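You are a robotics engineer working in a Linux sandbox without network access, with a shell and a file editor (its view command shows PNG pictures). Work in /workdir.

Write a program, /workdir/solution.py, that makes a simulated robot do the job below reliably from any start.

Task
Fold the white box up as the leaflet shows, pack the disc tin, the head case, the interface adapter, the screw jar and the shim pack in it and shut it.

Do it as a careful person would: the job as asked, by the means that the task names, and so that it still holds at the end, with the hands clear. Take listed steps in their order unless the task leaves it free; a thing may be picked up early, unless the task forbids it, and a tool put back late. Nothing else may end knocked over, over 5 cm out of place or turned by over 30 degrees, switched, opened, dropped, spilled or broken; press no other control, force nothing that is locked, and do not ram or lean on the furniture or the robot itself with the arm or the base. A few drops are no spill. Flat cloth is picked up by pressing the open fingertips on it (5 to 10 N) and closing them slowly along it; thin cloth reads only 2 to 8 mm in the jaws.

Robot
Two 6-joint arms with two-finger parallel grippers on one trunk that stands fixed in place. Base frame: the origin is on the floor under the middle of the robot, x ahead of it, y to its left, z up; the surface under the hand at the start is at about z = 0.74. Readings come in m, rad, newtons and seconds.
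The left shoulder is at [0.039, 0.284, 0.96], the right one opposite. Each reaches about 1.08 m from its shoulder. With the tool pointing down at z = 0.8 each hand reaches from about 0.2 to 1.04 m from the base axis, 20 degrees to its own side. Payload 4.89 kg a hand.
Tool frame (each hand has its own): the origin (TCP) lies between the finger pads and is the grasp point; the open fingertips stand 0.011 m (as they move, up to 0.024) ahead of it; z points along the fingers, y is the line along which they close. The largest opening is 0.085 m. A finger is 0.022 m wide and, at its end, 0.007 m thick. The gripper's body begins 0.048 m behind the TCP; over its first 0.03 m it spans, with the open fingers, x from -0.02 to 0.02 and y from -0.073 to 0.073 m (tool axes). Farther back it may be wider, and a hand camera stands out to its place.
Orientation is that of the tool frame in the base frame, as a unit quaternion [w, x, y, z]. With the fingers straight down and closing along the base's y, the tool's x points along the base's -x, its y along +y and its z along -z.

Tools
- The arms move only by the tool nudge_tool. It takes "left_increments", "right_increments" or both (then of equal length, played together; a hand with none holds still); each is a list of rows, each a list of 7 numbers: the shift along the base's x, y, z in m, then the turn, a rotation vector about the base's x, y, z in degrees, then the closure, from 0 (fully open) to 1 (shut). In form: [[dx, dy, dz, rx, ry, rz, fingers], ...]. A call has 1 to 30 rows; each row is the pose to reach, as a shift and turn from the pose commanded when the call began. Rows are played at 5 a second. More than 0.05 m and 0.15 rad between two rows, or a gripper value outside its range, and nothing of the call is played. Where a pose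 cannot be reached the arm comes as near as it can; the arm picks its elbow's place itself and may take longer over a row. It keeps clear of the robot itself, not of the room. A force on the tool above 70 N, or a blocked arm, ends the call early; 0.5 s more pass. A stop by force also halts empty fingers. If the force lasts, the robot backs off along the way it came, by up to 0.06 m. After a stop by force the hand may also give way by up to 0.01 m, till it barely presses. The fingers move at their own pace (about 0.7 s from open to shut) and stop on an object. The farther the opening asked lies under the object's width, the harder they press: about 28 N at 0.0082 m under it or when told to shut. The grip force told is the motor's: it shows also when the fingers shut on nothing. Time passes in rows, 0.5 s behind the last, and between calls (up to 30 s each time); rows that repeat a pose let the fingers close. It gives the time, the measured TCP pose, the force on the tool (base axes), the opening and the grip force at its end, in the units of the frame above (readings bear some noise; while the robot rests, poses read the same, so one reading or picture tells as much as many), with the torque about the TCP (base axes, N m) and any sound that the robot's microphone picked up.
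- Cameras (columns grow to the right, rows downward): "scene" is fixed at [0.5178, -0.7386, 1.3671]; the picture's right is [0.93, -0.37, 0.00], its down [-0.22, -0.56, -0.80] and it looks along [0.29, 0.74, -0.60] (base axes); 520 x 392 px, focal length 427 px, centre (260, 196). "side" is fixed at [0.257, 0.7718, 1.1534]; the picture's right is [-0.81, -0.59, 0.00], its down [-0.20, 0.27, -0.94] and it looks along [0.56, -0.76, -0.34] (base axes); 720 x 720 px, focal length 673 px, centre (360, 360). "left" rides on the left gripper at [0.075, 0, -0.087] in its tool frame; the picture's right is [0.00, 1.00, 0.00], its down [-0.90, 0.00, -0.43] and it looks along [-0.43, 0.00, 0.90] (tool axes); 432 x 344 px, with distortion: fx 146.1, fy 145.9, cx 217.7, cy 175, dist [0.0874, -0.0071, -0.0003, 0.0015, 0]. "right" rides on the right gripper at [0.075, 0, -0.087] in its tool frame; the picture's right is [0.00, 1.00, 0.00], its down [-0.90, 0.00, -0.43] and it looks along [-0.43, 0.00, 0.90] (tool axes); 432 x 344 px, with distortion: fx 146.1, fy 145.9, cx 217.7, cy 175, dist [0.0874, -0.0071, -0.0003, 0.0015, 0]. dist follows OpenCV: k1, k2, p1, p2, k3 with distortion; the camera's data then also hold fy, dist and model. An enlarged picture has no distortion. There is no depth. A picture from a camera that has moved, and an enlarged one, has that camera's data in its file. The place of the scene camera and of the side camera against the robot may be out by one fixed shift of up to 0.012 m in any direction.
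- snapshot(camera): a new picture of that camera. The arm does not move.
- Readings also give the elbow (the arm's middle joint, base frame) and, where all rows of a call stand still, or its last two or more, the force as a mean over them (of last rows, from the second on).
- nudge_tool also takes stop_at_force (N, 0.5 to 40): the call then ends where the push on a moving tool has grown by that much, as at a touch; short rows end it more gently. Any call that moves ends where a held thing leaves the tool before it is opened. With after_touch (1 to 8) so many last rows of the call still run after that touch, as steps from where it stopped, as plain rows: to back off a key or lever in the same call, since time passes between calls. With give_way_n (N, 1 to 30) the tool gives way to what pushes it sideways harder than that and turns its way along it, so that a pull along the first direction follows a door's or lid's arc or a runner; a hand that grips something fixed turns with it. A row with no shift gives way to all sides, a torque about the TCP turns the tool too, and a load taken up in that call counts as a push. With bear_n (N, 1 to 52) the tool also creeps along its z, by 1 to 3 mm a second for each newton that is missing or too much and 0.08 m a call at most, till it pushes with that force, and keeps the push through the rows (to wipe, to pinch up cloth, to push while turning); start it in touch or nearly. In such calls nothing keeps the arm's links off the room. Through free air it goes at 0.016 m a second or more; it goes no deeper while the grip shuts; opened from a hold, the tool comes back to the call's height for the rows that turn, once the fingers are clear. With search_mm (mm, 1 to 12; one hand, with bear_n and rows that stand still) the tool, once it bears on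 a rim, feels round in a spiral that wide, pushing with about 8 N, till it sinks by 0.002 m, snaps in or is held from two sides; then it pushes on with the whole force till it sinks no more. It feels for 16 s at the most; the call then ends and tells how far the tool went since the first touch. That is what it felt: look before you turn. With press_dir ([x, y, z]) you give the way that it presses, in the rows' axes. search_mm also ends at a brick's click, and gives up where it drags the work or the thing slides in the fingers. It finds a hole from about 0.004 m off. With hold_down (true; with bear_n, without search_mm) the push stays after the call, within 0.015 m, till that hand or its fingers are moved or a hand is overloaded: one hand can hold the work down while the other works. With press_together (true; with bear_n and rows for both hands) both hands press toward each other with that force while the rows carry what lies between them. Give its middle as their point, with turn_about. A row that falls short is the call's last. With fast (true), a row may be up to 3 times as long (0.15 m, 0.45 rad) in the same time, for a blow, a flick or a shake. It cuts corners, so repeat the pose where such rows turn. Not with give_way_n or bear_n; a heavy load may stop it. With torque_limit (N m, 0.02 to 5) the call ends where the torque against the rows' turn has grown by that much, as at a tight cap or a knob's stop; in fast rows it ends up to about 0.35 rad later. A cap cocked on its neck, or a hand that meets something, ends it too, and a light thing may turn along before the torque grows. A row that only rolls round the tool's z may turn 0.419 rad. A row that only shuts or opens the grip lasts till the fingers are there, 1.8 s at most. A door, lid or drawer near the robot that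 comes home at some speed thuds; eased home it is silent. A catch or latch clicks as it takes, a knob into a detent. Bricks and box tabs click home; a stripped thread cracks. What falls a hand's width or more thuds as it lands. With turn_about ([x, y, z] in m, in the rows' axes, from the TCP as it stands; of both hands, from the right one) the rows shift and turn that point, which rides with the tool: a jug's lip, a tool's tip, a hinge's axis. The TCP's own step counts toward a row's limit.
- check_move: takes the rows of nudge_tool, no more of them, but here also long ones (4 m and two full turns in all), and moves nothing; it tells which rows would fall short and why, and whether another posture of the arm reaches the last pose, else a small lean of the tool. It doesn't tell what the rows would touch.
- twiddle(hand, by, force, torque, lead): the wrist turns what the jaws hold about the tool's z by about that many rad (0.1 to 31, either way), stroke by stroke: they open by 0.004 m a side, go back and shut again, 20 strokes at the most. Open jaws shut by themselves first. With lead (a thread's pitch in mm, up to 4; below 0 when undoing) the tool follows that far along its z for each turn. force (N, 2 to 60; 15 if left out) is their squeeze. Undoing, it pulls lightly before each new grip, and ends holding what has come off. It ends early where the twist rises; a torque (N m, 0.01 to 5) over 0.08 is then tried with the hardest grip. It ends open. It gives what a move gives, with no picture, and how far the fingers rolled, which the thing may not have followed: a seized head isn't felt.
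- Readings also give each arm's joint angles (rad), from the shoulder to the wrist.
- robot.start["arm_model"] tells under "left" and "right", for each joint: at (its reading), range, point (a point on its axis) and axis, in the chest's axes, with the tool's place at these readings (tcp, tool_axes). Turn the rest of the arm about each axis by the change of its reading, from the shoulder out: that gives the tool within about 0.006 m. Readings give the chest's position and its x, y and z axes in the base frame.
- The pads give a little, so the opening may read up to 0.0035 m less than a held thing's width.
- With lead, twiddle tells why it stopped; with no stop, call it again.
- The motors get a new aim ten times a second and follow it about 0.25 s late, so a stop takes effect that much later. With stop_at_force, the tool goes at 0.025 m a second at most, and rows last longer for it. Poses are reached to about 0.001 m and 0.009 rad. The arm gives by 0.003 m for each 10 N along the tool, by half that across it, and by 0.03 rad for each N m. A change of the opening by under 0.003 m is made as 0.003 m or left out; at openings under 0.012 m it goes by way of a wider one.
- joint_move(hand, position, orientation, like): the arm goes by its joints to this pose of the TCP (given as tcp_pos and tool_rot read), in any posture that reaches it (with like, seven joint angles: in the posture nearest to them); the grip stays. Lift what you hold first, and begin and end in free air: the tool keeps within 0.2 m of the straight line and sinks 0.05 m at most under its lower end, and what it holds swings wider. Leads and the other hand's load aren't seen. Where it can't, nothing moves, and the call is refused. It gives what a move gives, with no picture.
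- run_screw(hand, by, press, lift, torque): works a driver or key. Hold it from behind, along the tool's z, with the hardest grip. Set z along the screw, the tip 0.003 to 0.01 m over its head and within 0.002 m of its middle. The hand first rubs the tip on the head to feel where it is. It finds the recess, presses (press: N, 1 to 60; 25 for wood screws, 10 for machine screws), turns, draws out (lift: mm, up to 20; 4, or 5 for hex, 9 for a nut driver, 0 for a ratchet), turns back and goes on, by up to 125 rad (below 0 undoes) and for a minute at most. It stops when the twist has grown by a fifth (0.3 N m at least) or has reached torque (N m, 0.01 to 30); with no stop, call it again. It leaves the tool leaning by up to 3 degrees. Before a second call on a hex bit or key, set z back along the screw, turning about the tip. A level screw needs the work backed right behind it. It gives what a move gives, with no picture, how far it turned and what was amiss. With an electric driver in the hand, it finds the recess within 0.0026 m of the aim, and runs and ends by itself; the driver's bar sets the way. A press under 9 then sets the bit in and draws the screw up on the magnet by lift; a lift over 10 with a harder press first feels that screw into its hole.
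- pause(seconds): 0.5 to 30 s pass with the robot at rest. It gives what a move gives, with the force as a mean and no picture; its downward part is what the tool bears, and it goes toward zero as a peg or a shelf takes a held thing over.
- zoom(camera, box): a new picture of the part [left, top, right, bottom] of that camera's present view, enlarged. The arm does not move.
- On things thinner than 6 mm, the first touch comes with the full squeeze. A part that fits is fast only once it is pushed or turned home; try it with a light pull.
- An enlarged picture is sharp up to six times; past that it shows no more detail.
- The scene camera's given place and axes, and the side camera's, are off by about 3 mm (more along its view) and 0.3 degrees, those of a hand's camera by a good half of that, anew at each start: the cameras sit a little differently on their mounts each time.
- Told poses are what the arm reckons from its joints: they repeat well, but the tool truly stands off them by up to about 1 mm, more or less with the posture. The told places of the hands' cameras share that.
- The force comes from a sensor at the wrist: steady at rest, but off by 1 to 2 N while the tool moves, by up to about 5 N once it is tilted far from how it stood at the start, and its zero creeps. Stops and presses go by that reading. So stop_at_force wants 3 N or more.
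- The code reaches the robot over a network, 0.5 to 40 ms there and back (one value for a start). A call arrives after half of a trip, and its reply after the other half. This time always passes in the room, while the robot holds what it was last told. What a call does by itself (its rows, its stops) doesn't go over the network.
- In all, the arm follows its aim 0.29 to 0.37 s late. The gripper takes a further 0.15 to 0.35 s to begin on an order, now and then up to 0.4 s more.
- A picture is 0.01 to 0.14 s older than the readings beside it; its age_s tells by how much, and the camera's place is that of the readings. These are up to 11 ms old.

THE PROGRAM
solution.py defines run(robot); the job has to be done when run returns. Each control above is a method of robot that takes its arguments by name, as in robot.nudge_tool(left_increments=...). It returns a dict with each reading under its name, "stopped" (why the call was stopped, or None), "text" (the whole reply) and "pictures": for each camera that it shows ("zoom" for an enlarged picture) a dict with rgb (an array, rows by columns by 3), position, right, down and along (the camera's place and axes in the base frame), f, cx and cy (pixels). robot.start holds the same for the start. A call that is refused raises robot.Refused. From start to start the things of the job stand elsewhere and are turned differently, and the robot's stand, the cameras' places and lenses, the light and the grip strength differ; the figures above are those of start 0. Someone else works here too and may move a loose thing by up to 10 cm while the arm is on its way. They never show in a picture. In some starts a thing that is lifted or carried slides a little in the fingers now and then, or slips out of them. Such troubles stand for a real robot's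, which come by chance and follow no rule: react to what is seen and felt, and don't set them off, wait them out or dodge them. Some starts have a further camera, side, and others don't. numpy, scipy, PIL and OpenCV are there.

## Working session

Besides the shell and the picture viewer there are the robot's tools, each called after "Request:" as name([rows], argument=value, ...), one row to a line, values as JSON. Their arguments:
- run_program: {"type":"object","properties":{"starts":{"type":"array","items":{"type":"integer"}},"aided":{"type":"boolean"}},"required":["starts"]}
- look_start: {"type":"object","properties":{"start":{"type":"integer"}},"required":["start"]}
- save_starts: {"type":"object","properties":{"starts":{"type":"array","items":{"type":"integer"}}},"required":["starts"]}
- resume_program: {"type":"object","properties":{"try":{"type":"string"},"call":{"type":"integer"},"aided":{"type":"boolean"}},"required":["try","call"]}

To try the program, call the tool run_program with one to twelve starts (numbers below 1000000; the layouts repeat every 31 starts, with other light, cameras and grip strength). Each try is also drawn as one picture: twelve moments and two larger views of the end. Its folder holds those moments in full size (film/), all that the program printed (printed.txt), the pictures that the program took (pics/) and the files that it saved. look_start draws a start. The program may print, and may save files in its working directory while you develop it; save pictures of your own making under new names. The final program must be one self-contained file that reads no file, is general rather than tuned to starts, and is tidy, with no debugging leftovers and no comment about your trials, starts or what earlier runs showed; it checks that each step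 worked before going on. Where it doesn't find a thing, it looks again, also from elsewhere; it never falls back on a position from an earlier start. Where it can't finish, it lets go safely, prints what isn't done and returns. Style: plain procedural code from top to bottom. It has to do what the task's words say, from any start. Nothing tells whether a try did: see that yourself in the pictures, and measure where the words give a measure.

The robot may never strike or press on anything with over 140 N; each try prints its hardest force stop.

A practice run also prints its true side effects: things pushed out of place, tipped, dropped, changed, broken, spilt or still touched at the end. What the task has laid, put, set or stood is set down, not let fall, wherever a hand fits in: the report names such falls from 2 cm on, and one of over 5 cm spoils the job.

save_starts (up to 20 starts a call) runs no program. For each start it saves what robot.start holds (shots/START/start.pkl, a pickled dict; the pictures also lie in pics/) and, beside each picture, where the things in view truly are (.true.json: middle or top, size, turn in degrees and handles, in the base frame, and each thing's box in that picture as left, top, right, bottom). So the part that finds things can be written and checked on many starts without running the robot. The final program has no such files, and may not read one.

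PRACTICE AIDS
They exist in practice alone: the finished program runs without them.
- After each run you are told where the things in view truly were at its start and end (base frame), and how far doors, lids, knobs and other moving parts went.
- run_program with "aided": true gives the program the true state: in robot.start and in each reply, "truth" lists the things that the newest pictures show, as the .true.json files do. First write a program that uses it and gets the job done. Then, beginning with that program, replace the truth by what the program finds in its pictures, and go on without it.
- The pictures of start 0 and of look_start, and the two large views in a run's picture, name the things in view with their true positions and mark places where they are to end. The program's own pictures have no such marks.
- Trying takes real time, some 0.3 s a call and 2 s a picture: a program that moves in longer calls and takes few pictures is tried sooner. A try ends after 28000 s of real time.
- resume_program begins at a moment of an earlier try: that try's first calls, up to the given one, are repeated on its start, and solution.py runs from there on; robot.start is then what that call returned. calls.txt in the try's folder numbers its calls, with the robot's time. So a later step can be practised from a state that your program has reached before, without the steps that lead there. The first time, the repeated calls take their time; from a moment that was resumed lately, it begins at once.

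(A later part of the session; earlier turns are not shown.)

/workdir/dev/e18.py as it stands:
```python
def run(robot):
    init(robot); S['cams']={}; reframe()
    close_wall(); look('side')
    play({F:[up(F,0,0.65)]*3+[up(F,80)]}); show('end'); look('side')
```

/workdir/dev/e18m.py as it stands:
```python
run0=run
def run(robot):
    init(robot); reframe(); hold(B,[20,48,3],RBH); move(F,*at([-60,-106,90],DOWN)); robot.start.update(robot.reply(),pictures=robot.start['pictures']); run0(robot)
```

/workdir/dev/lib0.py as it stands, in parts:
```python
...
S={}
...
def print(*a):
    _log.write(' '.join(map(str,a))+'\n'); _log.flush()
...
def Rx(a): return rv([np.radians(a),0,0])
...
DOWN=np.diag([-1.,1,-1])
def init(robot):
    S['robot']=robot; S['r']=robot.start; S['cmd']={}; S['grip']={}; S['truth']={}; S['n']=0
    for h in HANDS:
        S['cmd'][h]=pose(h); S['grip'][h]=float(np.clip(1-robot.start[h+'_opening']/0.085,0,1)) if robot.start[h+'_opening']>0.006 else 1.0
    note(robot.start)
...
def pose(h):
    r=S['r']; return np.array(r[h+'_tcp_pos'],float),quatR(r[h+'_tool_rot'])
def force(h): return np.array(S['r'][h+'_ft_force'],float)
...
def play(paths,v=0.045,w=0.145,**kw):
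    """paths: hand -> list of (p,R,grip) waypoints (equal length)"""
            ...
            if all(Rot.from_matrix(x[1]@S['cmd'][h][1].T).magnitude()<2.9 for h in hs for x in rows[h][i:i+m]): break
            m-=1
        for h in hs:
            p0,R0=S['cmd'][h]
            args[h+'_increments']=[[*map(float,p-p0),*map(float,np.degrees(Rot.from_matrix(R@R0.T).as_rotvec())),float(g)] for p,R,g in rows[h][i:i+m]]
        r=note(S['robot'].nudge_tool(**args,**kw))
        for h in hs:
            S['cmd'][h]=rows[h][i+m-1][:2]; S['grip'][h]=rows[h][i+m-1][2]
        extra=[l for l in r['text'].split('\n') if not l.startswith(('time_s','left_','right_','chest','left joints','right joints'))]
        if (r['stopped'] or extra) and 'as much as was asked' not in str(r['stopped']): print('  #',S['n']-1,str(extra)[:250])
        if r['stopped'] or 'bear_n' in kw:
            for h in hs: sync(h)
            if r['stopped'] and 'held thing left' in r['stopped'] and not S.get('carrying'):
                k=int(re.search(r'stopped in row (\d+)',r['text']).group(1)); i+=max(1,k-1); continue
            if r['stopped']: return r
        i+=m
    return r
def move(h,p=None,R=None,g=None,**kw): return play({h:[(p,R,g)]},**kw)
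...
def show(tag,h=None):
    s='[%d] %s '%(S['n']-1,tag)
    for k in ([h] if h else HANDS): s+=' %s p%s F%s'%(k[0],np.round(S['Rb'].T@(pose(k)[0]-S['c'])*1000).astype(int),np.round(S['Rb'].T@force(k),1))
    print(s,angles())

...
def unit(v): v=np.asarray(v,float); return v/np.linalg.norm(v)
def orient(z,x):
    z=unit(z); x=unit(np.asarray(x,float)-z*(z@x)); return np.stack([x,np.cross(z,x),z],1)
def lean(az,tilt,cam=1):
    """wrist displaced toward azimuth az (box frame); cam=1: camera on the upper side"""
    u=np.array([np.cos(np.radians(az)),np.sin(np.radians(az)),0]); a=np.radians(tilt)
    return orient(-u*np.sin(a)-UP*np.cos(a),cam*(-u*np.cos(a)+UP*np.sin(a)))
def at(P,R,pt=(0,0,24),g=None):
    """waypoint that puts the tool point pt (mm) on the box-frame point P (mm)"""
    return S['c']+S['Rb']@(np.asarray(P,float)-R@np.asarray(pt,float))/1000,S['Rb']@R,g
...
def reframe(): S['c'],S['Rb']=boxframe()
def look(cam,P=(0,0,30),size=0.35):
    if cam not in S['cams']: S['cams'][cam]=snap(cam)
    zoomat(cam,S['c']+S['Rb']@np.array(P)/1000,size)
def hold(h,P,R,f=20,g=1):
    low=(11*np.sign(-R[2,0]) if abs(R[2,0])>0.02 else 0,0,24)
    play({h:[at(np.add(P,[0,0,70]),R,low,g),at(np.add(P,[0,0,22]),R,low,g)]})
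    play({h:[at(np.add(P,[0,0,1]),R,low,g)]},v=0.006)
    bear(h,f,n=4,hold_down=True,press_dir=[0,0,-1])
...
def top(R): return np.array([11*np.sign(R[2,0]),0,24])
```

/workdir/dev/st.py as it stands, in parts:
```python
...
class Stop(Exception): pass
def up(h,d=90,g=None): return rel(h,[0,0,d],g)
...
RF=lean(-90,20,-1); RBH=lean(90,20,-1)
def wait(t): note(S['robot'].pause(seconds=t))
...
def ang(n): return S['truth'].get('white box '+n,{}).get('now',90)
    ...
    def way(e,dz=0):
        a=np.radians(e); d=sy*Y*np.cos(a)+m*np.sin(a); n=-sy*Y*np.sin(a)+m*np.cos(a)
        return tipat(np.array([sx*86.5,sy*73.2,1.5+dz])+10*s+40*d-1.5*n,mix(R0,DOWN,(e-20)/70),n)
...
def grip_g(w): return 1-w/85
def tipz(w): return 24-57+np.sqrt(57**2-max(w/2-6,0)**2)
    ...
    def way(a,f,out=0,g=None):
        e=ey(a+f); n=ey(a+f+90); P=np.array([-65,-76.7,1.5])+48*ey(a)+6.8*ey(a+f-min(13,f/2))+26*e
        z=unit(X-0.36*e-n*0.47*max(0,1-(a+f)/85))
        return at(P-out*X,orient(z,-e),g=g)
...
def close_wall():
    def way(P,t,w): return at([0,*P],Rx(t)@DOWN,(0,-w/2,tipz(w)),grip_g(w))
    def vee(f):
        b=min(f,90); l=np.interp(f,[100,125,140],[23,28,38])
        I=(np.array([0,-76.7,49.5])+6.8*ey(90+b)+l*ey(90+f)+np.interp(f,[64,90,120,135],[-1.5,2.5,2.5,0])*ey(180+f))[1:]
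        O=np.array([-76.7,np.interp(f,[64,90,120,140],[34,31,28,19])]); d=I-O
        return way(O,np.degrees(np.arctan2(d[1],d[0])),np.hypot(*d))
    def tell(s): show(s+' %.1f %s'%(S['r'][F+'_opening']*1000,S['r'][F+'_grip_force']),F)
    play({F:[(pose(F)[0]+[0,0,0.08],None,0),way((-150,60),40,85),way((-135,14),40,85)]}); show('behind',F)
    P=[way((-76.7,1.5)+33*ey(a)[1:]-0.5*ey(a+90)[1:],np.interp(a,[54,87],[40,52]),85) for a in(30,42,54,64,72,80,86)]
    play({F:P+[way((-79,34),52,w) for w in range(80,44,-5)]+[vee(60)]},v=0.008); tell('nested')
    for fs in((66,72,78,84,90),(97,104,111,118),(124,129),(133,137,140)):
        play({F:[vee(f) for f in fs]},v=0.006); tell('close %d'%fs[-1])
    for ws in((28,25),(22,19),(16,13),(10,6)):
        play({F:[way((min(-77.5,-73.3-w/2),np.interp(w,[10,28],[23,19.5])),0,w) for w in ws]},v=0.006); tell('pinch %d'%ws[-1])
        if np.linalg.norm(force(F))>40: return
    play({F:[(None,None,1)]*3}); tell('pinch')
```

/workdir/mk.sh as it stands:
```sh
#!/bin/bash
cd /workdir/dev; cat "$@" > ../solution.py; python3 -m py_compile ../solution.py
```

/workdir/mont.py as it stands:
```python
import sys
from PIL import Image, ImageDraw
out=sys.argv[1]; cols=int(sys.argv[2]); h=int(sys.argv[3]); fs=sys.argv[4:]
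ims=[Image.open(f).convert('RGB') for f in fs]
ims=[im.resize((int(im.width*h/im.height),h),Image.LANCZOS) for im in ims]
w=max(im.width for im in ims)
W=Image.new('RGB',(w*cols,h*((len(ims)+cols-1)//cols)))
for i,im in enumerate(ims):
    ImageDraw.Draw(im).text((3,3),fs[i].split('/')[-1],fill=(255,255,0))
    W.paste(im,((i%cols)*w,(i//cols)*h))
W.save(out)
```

Request:
resume_program(try="021_start1", call=65, aided=true)

```text
start 1: the program ran to its end; ended at 191 s after 16 calls; force stops 0; side effects: kit box is still touched; picture: runs/025_start1/film.png
truly, at the start (base frame, m): white box middle [0.762, -0.059, 0.741], turned -4.0 degrees; disc tin middle [0.851, 0.344, 0.748], turned -104.0 degrees; white box inside top [0.762, -0.057, 0.743], turned -4.0 degrees; head case middle [0.949, 0.269, 0.749], turned 97.0 degrees; interface adapter middle [0.648, -0.348, 0.748], turned -95.0 degrees; screw jar middle [0.916, -0.324, 0.75], turned 75.0 degrees; shim pack middle [0.614, -0.242, 0.748], turned 46.0 degrees; white box inner wall middle [0.752, -0.214, 0.741], turned to 0.0 degrees (shut 90.0, open 0.0); white box wall top middle [0.754, -0.187, 0.741], turned to -0.0 degrees (shut 90.0, open 0.0); white box front wall middle [0.755, -0.16, 0.741], turned to -0.0 degrees (shut 90.0, open 0.0); white box left front ear middle [0.645, -0.154, 0.741], turned to -0.0 degrees (shut 90.0, open 0.0); white box right front ear middle [0.866, -0.169, 0.741], turned to -0.0 degrees (shut 90.0, open 0.0); white box left lid wing middle [0.676, 0.146, 0.741], turned to 0.0 degrees (shut 90.0, open 0.0); white box left back ear middle [0.659, 0.048, 0.741], turned to 0.0 degrees (shut 90.0, open 0.0); white box left side middle [0.652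, -0.052, 0.741], turned to 0.0 degrees (shut 90.0, open 0.0); white box lid middle [0.775, 0.137, 0.741], turned to 0.0 degrees (shut 90.0, open 0.0)
truly, at the end (base frame, m): white box middle [0.639, -0.01, 0.741], turned 2.0 degrees; disc tin middle [0.851, 0.344, 0.748], turned -104.0 degrees; white box inside top [0.639, -0.008, 0.743], turned 2.0 degrees; head case middle [0.949, 0.269, 0.749], turned 97.0 degrees; interface adapter middle [0.648, -0.348, 0.748], turned -95.0 degrees; screw jar middle [0.916, -0.324, 0.75], turned 75.0 degrees; shim pack middle [0.614, -0.242, 0.748], turned 46.0 degrees; white box right back ear middle [0.7, 0.073, 0.768], turned to 73.6 degrees (shut 90.0, open 0.0); white box back wall middle [0.636, 0.091, 0.742], turned to 0.4 degrees (shut 90.0, open 0.0); white box inner wall middle [0.641, -0.091, 0.792], turned to 33.9 degrees (shut 90.0, open 0.0); white box right side middle [0.728, -0.007, 0.765], turned to 83.6 degrees (shut 90.0, open 0.0); white box wall top middle [0.642, -0.115, 0.781], turned to 75.0 degrees (shut 90.0, open 0.0); white box left back ear middle [0.573, 0.068, 0.768], turned to 74.9 degrees (shut 90.0, open 0.0); white box front wall middle [0.642, -0.102, 0.76], turned to 50.2 degrees (shut 90.0, open 0.0); white box left front ear middle [0.581, -0.088, 0.769], turned to 83.9 degrees (shut 90.0, open 0.0); white box right front ear middle [0.701, -0.084, 0.769], turned to 83.7 degrees (shut 90.0, open 0.0)
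truly, parts that move: white box inner wall turns from 90 (shut) to 0 (open) degrees: 0 at the start, 0 to 64.3 on the way, 33.9 at the end; white box wall top turns from 90 (shut) to 0 (open) degrees: -0 at the start, -0 to 99 on the way, 75 at the end; white box front wall turns from 90 (shut) to 0 (open) degrees: -0 at the start, -0 to 90.9 on the way, 50.2 at the end; white box left front ear turns from 90 (shut) to 0 (open) degrees: -0 at the start, -0 to 104.2 on the way, 83.9 at the end; white box right front ear turns from 90 (shut) to 0 (open) degrees: -0 at the start, -0 to 104.2 on the way, 83.7 at the end; white box left lid wing turns from 90 (shut) to 0 (open) degrees: 0 at the start, 0 to 0 on the way, 0 at the end; white box left back ear turns from 90 (shut) to 0 (open) degrees: 0 at the start, 0 to 74.9 on the way, 74.9 at the end; white box left side turns from 90 (shut) to 0 (open) degrees: 0 at the start, 0 to 91.7 on the way, 83.6 at the end
```

```bash
cd /workdir && cat runs/025_start1/log.txt; ls runs/025_start1/pics
```

```text
[1] behind  r p[   0 -109   50] F[ 3.2 -1.   2.7] ([0.638, -0.006, 0.741], 1.0, 0) FrWa 29, InWa 3, LeBaEa 75, LeFrEa 84, LeSi 78, RiBaEa 74, RiFrEa 83, RiSi 78, WaTo 76
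[2] nested 41.4 1.0  r p[  0 -84  65] F[ 2.8 -6.3  4.4] ([0.638, -0.006, 0.741], 1.0, 0) FrWa 86, InWa 2, LeBaEa 75, LeFrEa 98, LeSi 80, RiBaEa 74, RiFrEa 99, RiSi 79, WaTo 63
[3] close 90 35.9 2.6  r p[  1 -72  60] F[ 2.2 -3.6  4. ] ([0.638, -0.006, 0.741], 1.0, 0) FrWa 91, InWa 4, LeBaEa 75, LeFrEa 104, LeSi 90, RiBaEa 74, RiFrEa 104, RiSi 90, WaTo 88
[4] close 118 32.9 5.6  r p[  0 -67  61] F[-2.2 -4.6 19.5] ([0.638, -0.006, 0.741], 1.0, 0) FrWa 91, InWa 16, LeBaEa 75, LeFrEa 100, LeSi 92, RiBaEa 74, RiFrEa 100, RiSi 92, WaTo 92
  # 5 ['stopped in row 3 (right hand): the held thing left the tool; the commanded pose is now the measured one']
[6] close 129 31.8 2.4  r p[  0 -66  49] F[-0.4  0.6  1.2] ([0.638, -0.006, 0.741], 1.0, 0) FrWa 90, InWa 32, LeBaEa 75, LeFrEa 91, LeSi 91, RiBaEa 74, RiFrEa 91, RiSi 91, WaTo 98
[7] close 140 31.8 1.9  r p[  1 -63  46] F[ 0.9 -0.2  5.9] ([0.638, -0.006, 0.741], 1.0, 0) FrWa 90, InWa 38, LeBaEa 75, LeFrEa 90, LeSi 91, RiBaEa 74, RiFrEa 90, RiSi 91, WaTo 99
[8] pinch 25 27.4 4.4  r p[  0 -70  41] F[2.1 8.  1.5] ([0.638, -0.006, 0.741], 1.0, 0) FrWa 90, InWa 58, LeBaEa 75, LeFrEa 90, LeSi 91, RiBaEa 74, RiFrEa 90, RiSi 91, WaTo 98
[9] pinch 19 22.6 7.4  r p[ -1 -71  45] F[ 1.  14.1  0.2] ([0.638, -0.007, 0.741], 1.0, 0) FrWa 89, InWa 62, LeBaEa 75, LeFrEa 90, LeSi 91, RiBaEa 74, RiFrEa 90, RiSi 91, WaTo 97
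[10] pinch 13 19.2 13.9  r p[  0 -72  47] F[ 0.2 19.2  0.9] ([0.639, -0.008, 0.741], 2.0, 0) FrWa 89, InWa 63, LeBaEa 75, LeFrEa 90, LeSi 91, RiBaEa 74, RiFrEa 90, RiSi 91, WaTo 96
[11] pinch 6 19.2 23.2  r p[  0 -73  47] F[ 1.9 24.4  1.2] ([0.639, -0.009, 0.741], 2.0, 0) FrWa 89, InWa 64, LeBaEa 75, LeFrEa 90, LeSi 91, RiBaEa 74, RiFrEa 90, RiSi 91, WaTo 96
[12] pinch 18.9 23.6  r p[  0 -73  47] F[ 1.4 22.6  0.5] ([0.639, -0.01, 0.741], 2.0, 0) FrWa 89, InWa 64, LeBaEa 75, LeFrEa 90, LeSi 91, RiBaEa 74, RiFrEa 90, RiSi 91, WaTo 95
[15] end  l p[20 43 29] F[-1.1 -6.5 24.6] r p[  0 -82 126] F[-0.1  0.6 -0.5] ([0.639, -0.01, 0.741], 2.0, 0) FrWa 50, InWa 34, LeBaEa 75, LeFrEa 84, LeSi 84, RiBaEa 74, RiFrEa 84, RiSi 84, WaTo 75
092_zoom.json
092_zoom.png
107_side.json
107_side.png
108_zoom.json
108_zoom.png
110_zoom.json
110_zoom.png
```

```bash
cd /workdir && python3 - <<'E'
s=open('dev/st.py').read()
a=s.index("    for ws in((28,25)"); b=s.index("    play({F:[(None,None,1)]*3}); tell('pinch')")
s=s[:a]+'''    play({F:[way((-78.5,z),0,w) for z,w in((15,33),(10,33),(5.5,33))]},v=0.006); tell('low')
    for ws in((29,26),(22,19),(16,13),(10,6)):
        play({F:[way((min(-78.5,-73.3-w/2),np.interp(w,[10,28],[8.5,5.5])),0,w) for w in ws]},v=0.006); tell('pinch %d'%ws[-1])
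        if np.linalg.norm(force(F))>40: return
'''+s[b:]
open('dev/st.py','w').write(s)
E
./mk.sh lib0.py st.py e18.py e18m.py && python3 dry.py 0.638 -0.006 1; ./mk.sh lib0.py st.py e18.py
```

```text
calls 20 time 26
```

Request:
resume_program(try="021_start1", call=65, aided=true)

```text
start 1: the program ran to its end; ended at 194 s after 18 calls; force stops 1, the hardest at 70 N; side effects: kit box is still touched; picture: runs/026_start1/film.png
truly, at the start (base frame, m): white box middle [0.762, -0.059, 0.741], turned -4.0 degrees; disc tin middle [0.851, 0.344, 0.748], turned -104.0 degrees; white box inside top [0.762, -0.057, 0.743], turned -4.0 degrees; head case middle [0.949, 0.269, 0.749], turned 97.0 degrees; interface adapter middle [0.648, -0.348, 0.748], turned -95.0 degrees; screw jar middle [0.916, -0.324, 0.75], turned 75.0 degrees; shim pack middle [0.614, -0.242, 0.748], turned 46.0 degrees; white box inner wall middle [0.752, -0.214, 0.741], turned to 0.0 degrees (shut 90.0, open 0.0); white box wall top middle [0.754, -0.187, 0.741], turned to -0.0 degrees (shut 90.0, open 0.0); white box front wall middle [0.755, -0.16, 0.741], turned to -0.0 degrees (shut 90.0, open 0.0); white box left front ear middle [0.645, -0.154, 0.741], turned to -0.0 degrees (shut 90.0, open 0.0); white box right front ear middle [0.866, -0.169, 0.741], turned to -0.0 degrees (shut 90.0, open 0.0); white box left lid wing middle [0.676, 0.146, 0.741], turned to 0.0 degrees (shut 90.0, open 0.0); white box left back ear middle [0.659, 0.048, 0.741], turned to 0.0 degrees (shut 90.0, open 0.0); white box left side middle [0.652, -0.052, 0.741], turned to 0.0 degrees (shut 90.0, open 0.0); white box lid middle [0.775, 0.137, 0.741], turned to 0.0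 degrees (shut 90.0, open 0.0)
truly, at the end (base frame, m): white box middle [0.639, -0.012, 0.741], turned 1.0 degrees; disc tin middle [0.851, 0.344, 0.748], turned -104.0 degrees; white box inside top [0.639, -0.01, 0.743], turned 1.0 degrees; head case middle [0.949, 0.269, 0.749], turned 97.0 degrees; interface adapter middle [0.648, -0.348, 0.748], turned -95.0 degrees; screw jar middle [0.916, -0.324, 0.75], turned 75.0 degrees; shim pack middle [0.614, -0.242, 0.748], turned 46.0 degrees; white box right back ear middle [0.698, 0.071, 0.766], turned to 73.6 degrees (shut 90.0, open 0.0); white box wall top middle [0.641, -0.086, 0.79], turned to 76.1 degrees (shut 90.0, open 0.0); white box back wall middle [0.637, 0.089, 0.741], turned to 0.0 degrees (shut 90.0, open 0.0); white box right side middle [0.726, -0.009, 0.766], turned to 88.9 degrees (shut 90.0, open 0.0); white box inner wall middle [0.641, -0.078, 0.768], turned to 93.6 degrees (shut 90.0, open 0.0); white box left back ear middle [0.576, 0.067, 0.766], turned to 74.8 degrees (shut 90.0, open 0.0); white box front wall middle [0.641, -0.089, 0.766], turned to 88.8 degrees (shut 90.0, open 0.0); white box left front ear middle [0.583, -0.086, 0.766], turned to 89.5 degrees (shut 90.0, open 0.0); white box right front ear middle [0.699, -0.084, 0.766], turned to 89.5 degrees (shut 90.0, open 0.0)
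truly, parts that move: white box inner wall turns from 90 (shut) to 0 (open) degrees: 0 at the start, 0 to 93.6 on the way, 93.6 at the end; white box wall top turns from 90 (shut) to 0 (open) degrees: -0 at the start, -0 to 98.9 on the way, 76.1 at the end; white box front wall turns from 90 (shut) to 0 (open) degrees: -0 at the start, -0 to 90.9 on the way, 88.8 at the end; white box left front ear turns from 90 (shut) to 0 (open) degrees: -0 at the start, -0 to 104.2 on the way, 89.5 at the end; white box right front ear turns from 90 (shut) to 0 (open) degrees: -0 at the start, -0 to 104.2 on the way, 89.5 at the end; white box left lid wing turns from 90 (shut) to 0 (open) degrees: 0 at the start, 0 to 0 on the way, 0 at the end; white box left back ear turns from 90 (shut) to 0 (open) degrees: 0 at the start, 0 to 74.9 on the way, 74.8 at the end; white box left side turns from 90 (shut) to 0 (open) degrees: 0 at the start, 0 to 91.7 on the way, 89 at the end
```

```bash
cd /workdir && cat runs/026_start1/log.txt; ls runs/026_start1/pics
```

```text
[1] behind  r p[   0 -109   50] F[ 3.2 -1.   2.7] ([0.638, -0.006, 0.741], 1.0, 0) FrWa 29, InWa 3, LeBaEa 75, LeFrEa 84, LeSi 78, RiBaEa 74, RiFrEa 83, RiSi 78, WaTo 76
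[2] nested 41.4 1.0  r p[  0 -84  65] F[ 2.8 -6.3  4.4] ([0.638, -0.006, 0.741], 1.0, 0) FrWa 86, InWa 2, LeBaEa 75, LeFrEa 98, LeSi 80, RiBaEa 74, RiFrEa 99, RiSi 79, WaTo 63
[3] close 90 35.9 2.6  r p[  1 -72  60] F[ 2.2 -3.6  4. ] ([0.638, -0.006, 0.741], 1.0, 0) FrWa 91, InWa 4, LeBaEa 75, LeFrEa 104, LeSi 90, RiBaEa 74, RiFrEa 104, RiSi 90, WaTo 88
[4] close 118 32.9 5.6  r p[  0 -67  61] F[-2.2 -4.6 19.5] ([0.638, -0.006, 0.741], 1.0, 0) FrWa 91, InWa 16, LeBaEa 75, LeFrEa 100, LeSi 92, RiBaEa 74, RiFrEa 100, RiSi 92, WaTo 92
  # 5 ['stopped in row 3 (right hand): the held thing left the tool; the commanded pose is now the measured one']
[6] close 129 31.8 2.4  r p[  0 -66  49] F[-0.4  0.6  1.2] ([0.638, -0.006, 0.741], 1.0, 0) FrWa 90, InWa 32, LeBaEa 75, LeFrEa 91, LeSi 91, RiBaEa 74, RiFrEa 91, RiSi 91, WaTo 98
[7] close 140 31.8 2.2  r p[  1 -63  46] F[ 0.9 -1.2  5.6] ([0.638, -0.006, 0.741], 1.0, 0) FrWa 90, InWa 38, LeBaEa 75, LeFrEa 90, LeSi 91, RiBaEa 74, RiFrEa 90, RiSi 91, WaTo 99
[8] low 32.9 4.3  r p[  0 -62  27] F[ 0.8 -2.7  5. ] ([0.638, -0.006, 0.741], 1.0, 0) FrWa 90, InWa 51, LeBaEa 75, LeFrEa 90, LeSi 91, RiBaEa 74, RiFrEa 90, RiSi 91, WaTo 99
  # 9 ['stopped in row 2 (right hand): the held thing left the tool; the commanded pose is now the measured one']
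[10] pinch 26 29.2 7.2  r p[  0 -69  27] F[ 2.8 15.8 -6.5] ([0.638, -0.008, 0.741], 2.0, 0) FrWa 89, InWa 62, LeBaEa 75, LeFrEa 90, LeSi 91, RiBaEa 74, RiFrEa 90, RiSi 91, WaTo 97
  # 11 ['stops so far: 1, the hardest at 70 N', 'stopped in row 2 (left hand): the force on the tool passed its limit at 70 N (the readings are from after the stop); the commanded pose is now the measured one']
[11] pinch 19 24.8 10.8  r p[  0 -72  30] F[ 0.4 -2.9  1.6] ([0.639, -0.011, 0.741], 2.0, 0) FrWa 89, InWa 68, LeBaEa 75, LeFrEa 90, LeSi 90, RiBaEa 74, RiFrEa 90, RiSi 90, WaTo 92
  # 12 ['stops so far: 1, the hardest at 70 N']
[12] pinch 13 21.5 20.1  r p[ -1 -72  31] F[ 1.4 -1.1  2.3] ([0.639, -0.011, 0.742], 1.0, 1) FrWa 89, InWa 80, LeBaEa 75, LeFrEa 90, LeSi 89, RiBaEa 74, RiFrEa 90, RiSi 89, WaTo 84
  # 13 ['stops so far: 1, the hardest at 70 N']
[13] pinch 6 18.5 20.1  r p[ -1 -74  32] F[-1.1  1.8  1.4] ([0.639, -0.011, 0.743], 1.0, 1) FrWa 89, InWa 91, LeBaEa 75, LeFrEa 90, LeSi 89, RiBaEa 74, RiFrEa 90, RiSi 89, WaTo 78
  # 14 ['stops so far: 1, the hardest at 70 N']
[14] pinch 18.1 19.4  r p[ -1 -75  32] F[-1.2  0.7  2.2] ([0.639, -0.011, 0.743], 1.0, 1) FrWa 89, InWa 92, LeBaEa 75, LeFrEa 90, LeSi 89, RiBaEa 74, RiFrEa 90, RiSi 89, WaTo 77
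  # 17 ['stops so far: 1, the hardest at 70 N']
[17] end  l p[20 43 29] F[-0.3  0.1  1.2] r p[ -1 -75 112] F[0.6 0.2 0.1] ([0.639, -0.012, 0.741], 1.0, 0) FrWa 89, InWa 94, LeBaEa 75, LeFrEa 90, LeSi 89, RiBaEa 74, RiFrEa 90, RiSi 89, WaTo 76
092_zoom.json
092_zoom.png
109_side.json
109_side.png
110_zoom.json
110_zoom.png
112_zoom.json
112_zoom.png
```

```bash
cd /workdir && ls runs/026_start1/film; tail -22 runs/026_start1/calls.txt; cat runs/026_start1/printed.txt | head; python3 mont.py m.png 2 520 runs/026_start1/pics/110_zoom.png runs/026_start1/pics/112_zoom.png runs/026_start1/pics/109_side.png runs/026_start1/film/$(ls runs/026_start1/film | sed -n 12p)
```

```text
00_166s.png
01_166s.png
02_177s.png
03_177s.png
04_177s.png
05_177s.png
06_186s.png
07_186s.png
08_186s.png
09_186s.png
10_194s.png
11_194s.png
62 162.7 s zoom
63 164.5 s nudge_tool
64 166.2 s nudge_tool
65 166.2 s zoom
66 170.0 s nudge_tool
67 174.4 s nudge_tool
68 176.8 s nudge_tool
69 178.2 s nudge_tool
70 179.7 s nudge_tool
71 180.5 s nudge_tool
72 181.7 s nudge_tool
73 183.0 s nudge_tool
74 184.2 s nudge_tool
75 186.2 s nudge_tool
76 187.1 s nudge_tool
77 189.5 s nudge_tool
78 191.1 s nudge_tool
79 192.3 s nudge_tool
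80 192.3 s snapshot
81 192.3 s zoom
82 194.3 s nudge_tool
83 194.3 s zoom
```

View /workdir/m.png

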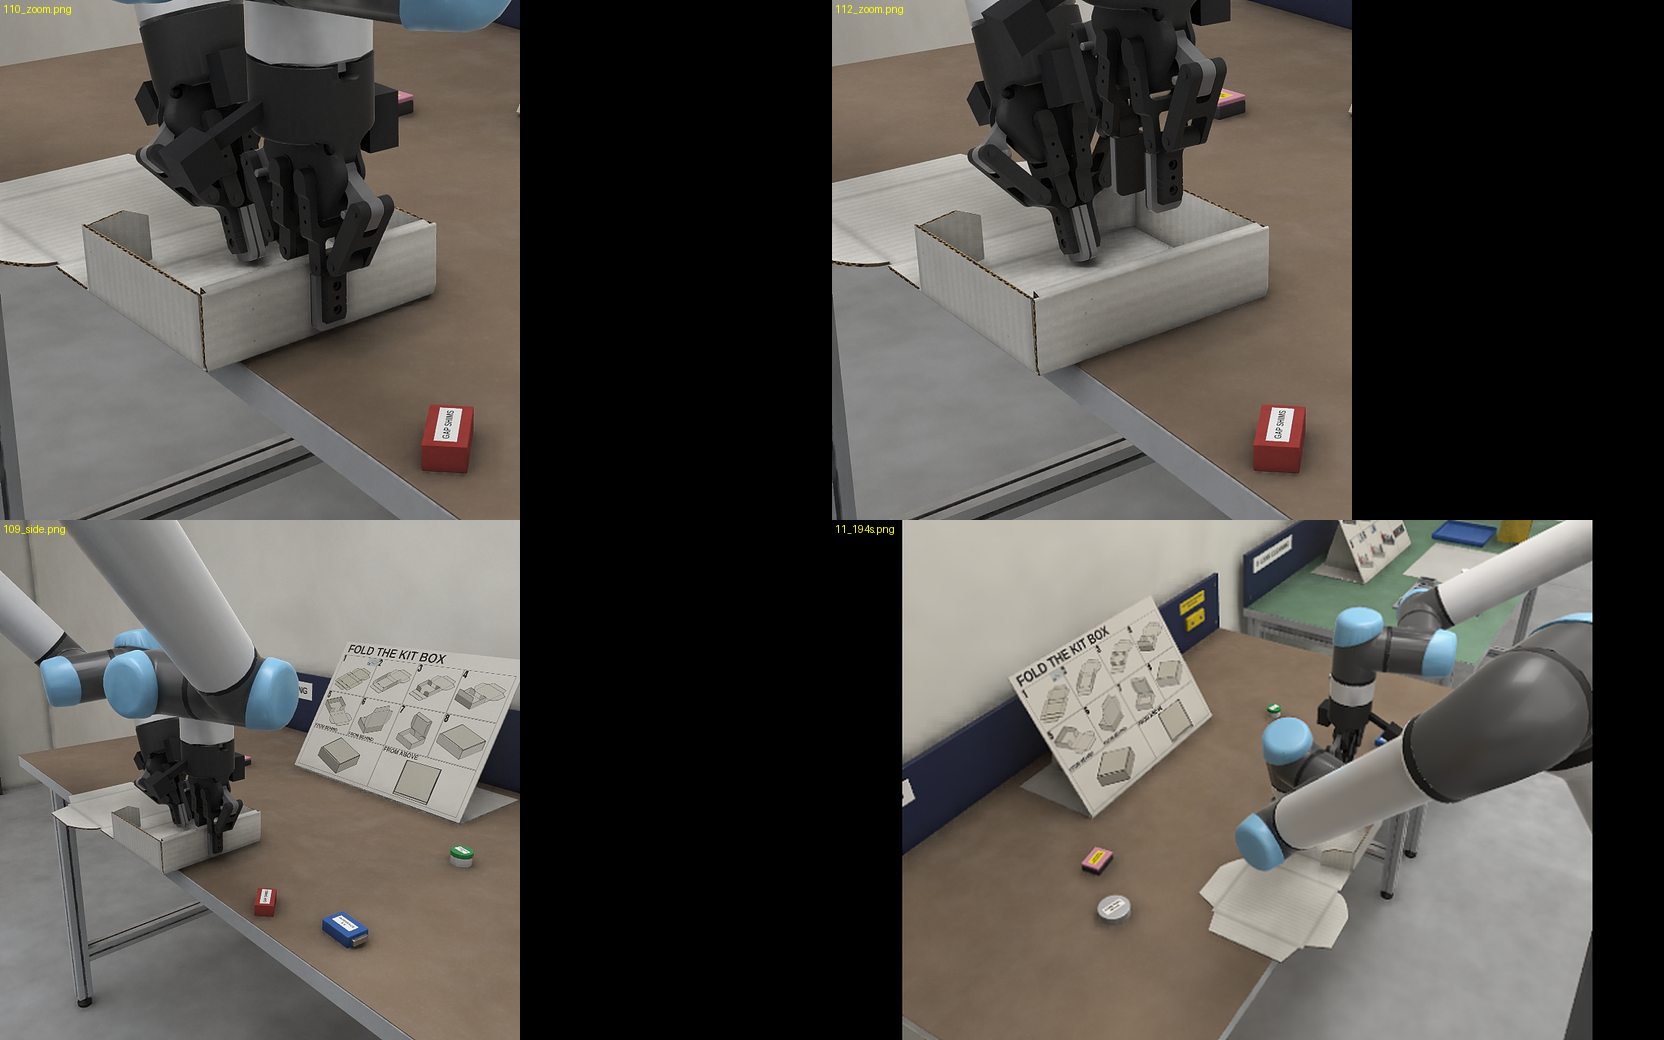

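```bash
cd /workdir
cat > dev/e19.py <<'E'
def run(robot):
    init(robot); S['cams']={}; reframe()
    RB=lean(90,15,-1); RO=lean(-90,35,-1)
    play({B:[up(B,15),at([0,0,25],RB,top(RB)),at([0,-50,11],RB,top(RB))],F:[(pose(F)[0]+[0,-0.08,0],None,1),at([0,-100,60],RO,top(RO)),at([0,-82,15],RO,top(RO))]}); show('ready')
    for yb,yf in((-60,-79),(-63,-77.5),(-66,-76),(-69,-75),(-72,-74)):
        r=play({B:[at([0,yb,11],RB,top(RB))],F:[at([0,yf,15],RO,top(RO))]},v=0.002); show('push %d'%yb)
    play({B:[at([0,-55,11],RB,top(RB)),at([0,-40,100],RB,top(RB))],F:[at([0,-90,15],RO,top(RO)),at([0,-120,100],RO,top(RO))]}); show('end'); look('scene',(0,-40,20),0.25)
E
./mk.sh lib0.py st.py e19.py
```

```text
(no output)
```

Request:
resume_program(try="026_start1", call=82, aided=true)

```text
start 1: the program ran to its end; ended at 206 s after 9 calls; force stops 1, the hardest at 70 N; side effects: none; picture: runs/027_start1/film.png
truly, at the start (base frame, m): white box middle [0.762, -0.059, 0.741], turned -4.0 degrees; disc tin middle [0.851, 0.344, 0.748], turned -104.0 degrees; white box inside top [0.762, -0.057, 0.743], turned -4.0 degrees; head case middle [0.949, 0.269, 0.749], turned 97.0 degrees; interface adapter middle [0.648, -0.348, 0.748], turned -95.0 degrees; screw jar middle [0.916, -0.324, 0.75], turned 75.0 degrees; shim pack middle [0.614, -0.242, 0.748], turned 46.0 degrees; white box inner wall middle [0.752, -0.214, 0.741], turned to 0.0 degrees (shut 90.0, open 0.0); white box wall top middle [0.754, -0.187, 0.741], turned to -0.0 degrees (shut 90.0, open 0.0); white box front wall middle [0.755, -0.16, 0.741], turned to -0.0 degrees (shut 90.0, open 0.0); white box left front ear middle [0.645, -0.154, 0.741], turned to -0.0 degrees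 (shut 90.0, open 0.0); white box right front ear middle [0.866, -0.169, 0.741], turned to -0.0 degrees (shut 90.0, open 0.0); white box left lid wing middle [0.676, 0.146, 0.741], turned to 0.0 degrees (shut 90.0, open 0.0); white box left back ear middle [0.659, 0.048, 0.741], turned to 0.0 degrees (shut 90.0, open 0.0); white box left side middle [0.652, -0.052, 0.741], turned to 0.0 degrees (shut 90.0, open 0.0); white box lid middle [0.775, 0.137, 0.741], turned to 0.0 degrees (shut 90.0, open 0.0)
truly, at the end (base frame, m): white box middle [0.639, -0.012, 0.741], turned 1.0 degrees; disc tin middle [0.851, 0.344, 0.748], turned -104.0 degrees; white box inside top [0.639, -0.011, 0.743], turned 1.0 degrees; head case middle [0.949, 0.269, 0.749], turned 97.0 degrees; interface adapter middle [0.648, -0.348, 0.748], turned -95.0 degrees; screw jar middle [0.916, -0.324, 0.75], turned 75.0 degrees; shim pack middle [0.614, -0.242, 0.748], turned 46.0 degrees; white box wall top middle [0.64, -0.086, 0.79], turned to 81.3 degrees (shut 90.0, open 0.0); white box inner wall middle [0.64, -0.082, 0.767], turned to 97.7 degrees (shut 90.0, open 0.0); white box front wall middle [0.64, -0.089, 0.766], turned to 89.5 degrees (shut 90.0, open 0.0); white box left front ear middle [0.582, -0.087, 0.766], turned to 89.6 degrees (shut 90.0, open 0.0); white box right front ear middle [0.698, -0.085, 0.766], turned to 89.6 degrees (shut 90.0, open 0.0); white box left side middle [0.552, -0.014, 0.766], turned to 88.8 degrees (shut 90.0, open 0.0); white box right side middle [0.726, -0.011, 0.766], turned to 88.8 degrees (shut 90.0, open 0.0); white box left back ear middle [0.577, 0.067, 0.766], turned to 74.7 degrees (shut 90.0, open 0.0); white box right back ear middle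 [0.699, 0.069, 0.766], turned to 73.4 degrees (shut 90.0, open 0.0)
truly, parts that move: white box inner wall turns from 90 (shut) to 0 (open) degrees: 0 at the start, 0 to 99.4 on the way, 97.7 at the end; white box wall top turns from 90 (shut) to 0 (open) degrees: -0 at the start, -0 to 98.9 on the way, 81.3 at the end; white box front wall turns from 90 (shut) to 0 (open) degrees: -0 at the start, -0 to 90.9 on the way, 89.5 at the end; white box left front ear turns from 90 (shut) to 0 (open) degrees: -0 at the start, -0 to 104.2 on the way, 89.6 at the end; white box right front ear turns from 90 (shut) to 0 (open) degrees: -0 at the start, -0 to 104.2 on the way, 89.6 at the end; white box left lid wing turns from 90 (shut) to 0 (open) degrees: 0 at the start, 0 to 0 on the way, 0 at the end; white box left back ear turns from 90 (shut) to 0 (open) degrees: 0 at the start, 0 to 74.9 on the way, 74.7 at the end; white box left side turns from 90 (shut) to 0 (open) degrees: 0 at the start, 0 to 91.7 on the way, 88.8 at the end
```

```bash
cd /workdir && cat runs/027_start1/log.txt; ls runs/027_start1/pics
```

```text
  # 1 ['stops so far: 1, the hardest at 70 N']
[1] ready  l p[  0 -33  32] F[-0.4  0.   0.8] r p[   0 -105   29] F[ 2.7 -0.9  2.2] ([0.639, -0.012, 0.741], 1.0, 0) FrWa 89, InWa 93, LeBaEa 75, LeFrEa 90, LeSi 89, RiBaEa 74, RiFrEa 90, RiSi 89, WaTo 76
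  # 2 ['stops so far: 1, the hardest at 70 N']
[2] push -60  l p[ -1 -44  32] F[-0.5 -0.4  0.4] r p[   0 -102   29] F[ 1.9 -1.4  2. ] ([0.639, -0.012, 0.741], 1.0, 0) FrWa 89, InWa 93, LeBaEa 75, LeFrEa 90, LeSi 89, RiBaEa 74, RiFrEa 90, RiSi 89, WaTo 76
  # 3 ['stops so far: 1, the hardest at 70 N']
[3] push -63  l p[  0 -44  31] F[0.4 3.7 0.8] r p[   0 -101   27] F[ 1.4 -5.2  2. ] ([0.639, -0.012, 0.741], 2.0, 0) FrWa 89, InWa 93, LeBaEa 75, LeFrEa 90, LeSi 89, RiBaEa 74, RiFrEa 90, RiSi 89, WaTo 76
  # 4 ['stops so far: 1, the hardest at 70 N']
[4] push -66  l p[  0 -47  31] F[-3.1 11.8  3.6] r p[   1 -102   28] F[  4.6 -13.    1.6] ([0.64, -0.014, 0.742], 1.0, 0) FrWa 89, InWa 94, LeBaEa 75, LeFrEa 90, LeSi 89, RiBaEa 74, RiFrEa 90, RiSi 89, WaTo 76
  # 5 ['heard: click, click', 'stops so far: 1, the hardest at 70 N']
[5] push -69  l p[  0 -51  31] F[-1.3 15.6  3.1] r p[  0 -99  29] F[  3.1 -17.4   1.7] ([0.639, -0.011, 0.742], 1.0, 0) FrWa 90, InWa 99, LeBaEa 75, LeFrEa 90, LeSi 89, RiBaEa 73, RiFrEa 90, RiSi 89, WaTo 81
  # 6 ['stops so far: 1, the hardest at 70 N']
[6] push -72  l p[  0 -53  31] F[-0.3 23.1  2.4] r p[   1 -100   28] F[  2.5 -24.6   1.5] ([0.64, -0.012, 0.742], 1.0, 0) FrWa 90, InWa 99, LeBaEa 75, LeFrEa 90, LeSi 89, RiBaEa 73, RiFrEa 90, RiSi 89, WaTo 81
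  # 7 ['stops so far: 1, the hardest at 70 N']
[7] end  l p[ -1 -30 120] F[-0.5 -0.6  0.3] r p[  -1 -135  113] F[ 2.3 -1.2  1.7] ([0.639, -0.012, 0.741], 1.0, 0) FrWa 90, InWa 98, LeBaEa 75, LeFrEa 90, LeSi 89, RiBaEa 73, RiFrEa 90, RiSi 89, WaTo 81
121_scene.json
121_scene.png
122_zoom.json
122_zoom.png
```

```bash
cd /workdir
python3 mont.py m.png 1 900 runs/003_start0/pics/001_zoom.png; for f in runs/003_start0/pics/00[1-5]_zoom.png; do python3 -c "from PIL import Image;print('$f',Image.open('$f').size)"; done; python3 mont.py m.png 3 420 runs/003_start0/pics/00[1-5]_zoom.png runs/027_start1/pics/122_zoom.png
```

```text
runs/003_start0/pics/001_zoom.png (720, 720)
runs/003_start0/pics/002_zoom.png (720, 720)
runs/003_start0/pics/003_zoom.png (720, 720)
runs/003_start0/pics/004_zoom.png (720, 720)
runs/003_start0/pics/005_zoom.png (520, 392)
```

View /workdir/m.png

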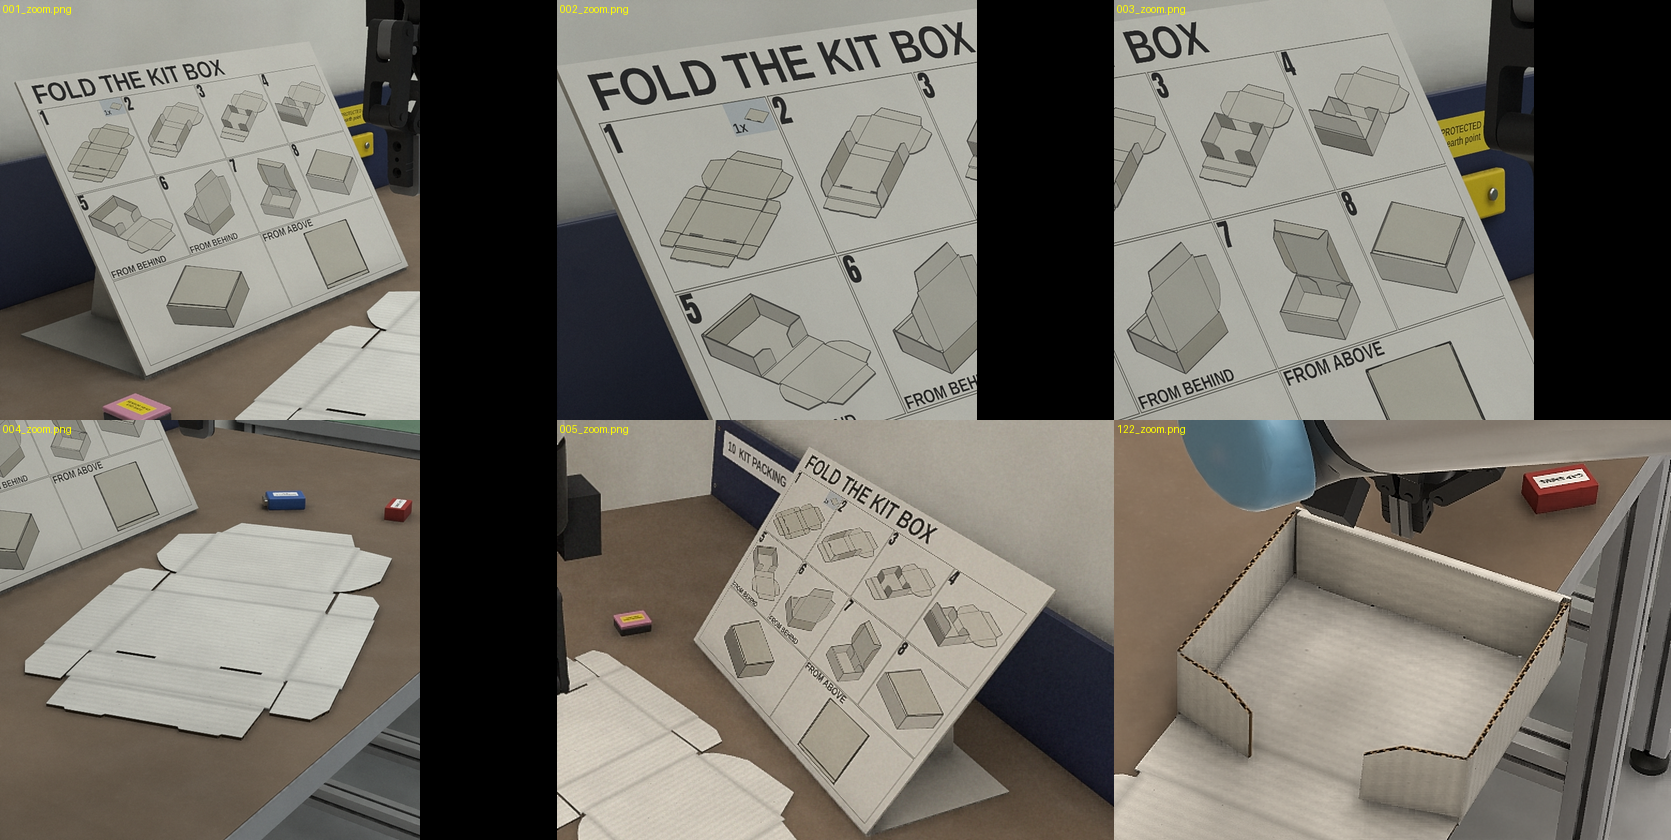

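```bash
cd /workdir && cat ortho.py && ls shots/1 shots/1/pics && python3 - <<'E'
import re
s=open('dev/lib0.py').read()
s=s.replace("('time_s','left_','right_','chest','left joints','right joints')","('time_s','left_','right_','chest','left joints','right joints','stops so far')")
open('dev/lib0.py','w').write(s)
E
cat >> dev/st.py <<'E'
def ez(a): a=np.radians(a); return np.array([0,np.cos(a),np.sin(a)])
def lidpt(bw,lc,a,d=0,x=0): return np.array([x,76.5,1.5])+48*ez(bw)+a*ez(bw+lc)+d*ez(bw+lc+90)
def tell(s,h): show(s+' %.1f %s'%(S['r'][h+'_opening']*1000,S['r'][h+'_grip_force']),h)
def raise_lid():
    R=lean(150,52,-1)
    def way(T,out=0): return at(lidpt(min(T-min(8,max(T,0)/3),90),T-min(T-min(8,max(T,0)/3),90),90,-np.interp(T,[0,60,123],[28,14,10]),-100-out),R,g=1)
    p=way(-3,45)
    play({B:[(p[0]+[0,0,0.12],p[1],1),p,way(-3)]}); show('under',B)
    for Ts in (range(0,41,4),range(44,91,4),range(92,126,4)):
        play({B:[way(T) for T in Ts]},v=0.015); show('lid %d'%Ts[-1],B)
    wait(4); look('side',(0,60,80),0.45)
    play({B:[way(T) for T in range(115,50,-10)]+[way(55,50)]}); show('rest',B)
def wing(s,bw,lc,to=105):
    def way(w,g=None,up=0):
        D=s*X*np.cos(np.radians(w))+ez(bw+lc+90)*np.sin(np.radians(w))
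        return at(lidpt(bw,lc,98+up,0,s*82.2)+21*D,orient(-ez(bw+lc),-s*D),g=g)
    play({B:[way(0,0.45,110),way(0)]}); show('over wing',B)
    play({B:[way(0,0.9)]*2+[way(w) for w in np.linspace(0,to,11)]},w=0.2); tell('wing',B)
    play({B:[way(w) for w in np.linspace(to,55,5)]+[way(55,0.7)]*2+[way(55,None,110)]},w=0.25); show('rest',B)
def flap(bw,lc,to=125):
    def way(f,g=None,up=0):
        b=bw-0.12*f; e=ez(b+lc+f); z=unit(0.65*X-e)
        return at(lidpt(b,lc,143.1,0,-10)+(15+up)*e,orient(z,-X),g=g)
    play({B:[way(0,0.45,70),way(0)]}); show('over flap',B)
    play({B:[way(0,1)]*2+[way(f) for f in np.linspace(0,to,16)]}); wait(2); tell('flap',B); look('side',(0,60,80),0.45)
    play({B:[way(f) for f in np.linspace(to,65,8)]+[way(65,0.65)]*2+[way(65,None,70)]}); show('rest',B)
def pinch_flap(bw,lc):
    def vee(T,f,back=0):
        k=(T-bw-lc); b,c=bw+0.65*k,lc+0.35*k
        O=lidpt(b,c,143.1-28,-1.5); I=lidpt(b,c,143.1)+28*ez(T+f)-1.5*ez(T+f+90); d=I-O; w=np.linalg.norm(d)
        R=Rx(-np.degrees(np.arctan2(d[2],-d[1])))@DOWN
        return at(O+back*Y,R,(0,w/2,tipz(w)),grip_g(w))
    T0=bw+lc; p=vee(92,60); q=vee(T0,60); q=(q[0],None,None)
    play({B:[(pose(B)[0]+[0,0.1,0.05],S['Rb']@DOWN,p[2]),(q[0]+S['Rb']@[0,0.075,0.04],p[1],p[2]),(q[0]+S['Rb']@[0,0.06,0],p[1],p[2])]}); show('behind',B)
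    play({B:[(q[0]+S['Rb']@[0,0.02,0.005],None,None),p]},v=0.012); show('nested',B); look('side',(0,60,80),0.45)
    for fs in((68,76,84,92,100),(110,120,130,140),(150,160,170,178)):
        play({B:[vee(92,f) for f in fs]}); tell('close %d'%fs[-1],B)
    play({B:[(None,None,1)]*2}); wait(6); tell('pinched',B)
    play({B:[vee(92,f) for f in(150,125,100,80)]+[(q[0]+S['Rb']@[0,0.06,0.03],p[1],p[2])]},v=0.025); show('rest',B)
E
cat > dev/e20.py <<'E'
def run(robot):
    init(robot); S['cams']={}; reframe()
    move(B,*at([-60,200,160],DOWN,g=1))
    hold(F,[35,-20,3],RF,25); raise_lid()
    bw,lc=(ang('back wall'),ang('lid')) if 'white box lid' in S['truth'] else (52,15)
    wing(-1,bw,lc); wing(1,bw,lc); look('side',(0,60,80),0.45)
    flap(bw,lc); pinch_flap(bw,lc); look('side',(0,60,80),0.45)
E
./mk.sh lib0.py st.py e20.py && python3 dry.py 0.639 -0.012 1
```

```text
import pickle,sys,numpy as np,cv2
sys.path.insert(0,'dev')
def project(pic,P):
    d=np.asarray(P,float)-pic['position']; z=d@pic['along']; x=d@pic['right']/z; y=d@pic['down']/z
    if pic.get('dist') is not None:
        k1,k2,p1,p2,k3=pic['dist']; r2=x*x+y*y; s=1+k1*r2+k2*r2**2+k3*r2**3
        x,y=x*s+2*p1*x*y+p2*(r2+2*x*x),y*s+p1*(r2+2*y*y)+2*p2*x*y
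    u=np.stack([pic['f']*x+pic['cx'],pic.get('fy',pic['f'])*y+pic['cy']],-1)
    u[z<=0.01]=-1
    return u
def ortho(pic,x0,x1,y0,y1,res,z=0.74):
    X,Y=np.meshgrid(np.arange(x1,x0,-res),np.arange(y1,y0,-res),indexing='ij')
    u=project(pic,np.stack([X,Y,np.full_like(X,z)],-1)).astype(np.float32)-0.5
    return cv2.remap(pic['rgb'],u[...,0],u[...,1],cv2.INTER_LINEAR)
if __name__=='__main__':
    ims=[]
    for s in range(31):
        d=pickle.load(open(f'shots/{s}/start.pkl','rb'))
        im=ortho(d['pictures']['scene'],0.4,1.3,-0.6,0.6,0.004).copy()
        for x in np.arange(0.5,1.3,0.1): cv2.line(im,(0,int((1.3-x)/0.004)),(300,int((1.3-x)/0.004)),(255,255,0) if abs(x-0.6)<0.01 else (0,160,160),1) if abs(x-0.6)<0.01 or abs(x-1)<0.01 else None
        cv2.putText(im,str(s),(3,15),0,0.5,(255,0,0),2); ims.append(im[:225,:300])
    ims+= [ims[0]*0]*5
    cv2.imwrite('m.png',np.vstack([np.hstack(ims[i*6:i*6+6]) for i in range(6)])[:,:,::-1])
shots/1:
pics
start.pkl

shots/1/pics:
000_left.json
000_left.png
000_left.true.json
000_right.json
000_right.png
000_right.true.json
000_scene.json
000_scene.png
000_scene.true.json
000_side.json
000_side.png
000_side.true.json
call 21 rows 18 {'l q5': -11, 'l joint5': -6, 'arms': -3}
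call 24 rows 12 {'l q5': -11, 'l joint5': -6, 'arms': -3}
calls 34 time 73
```

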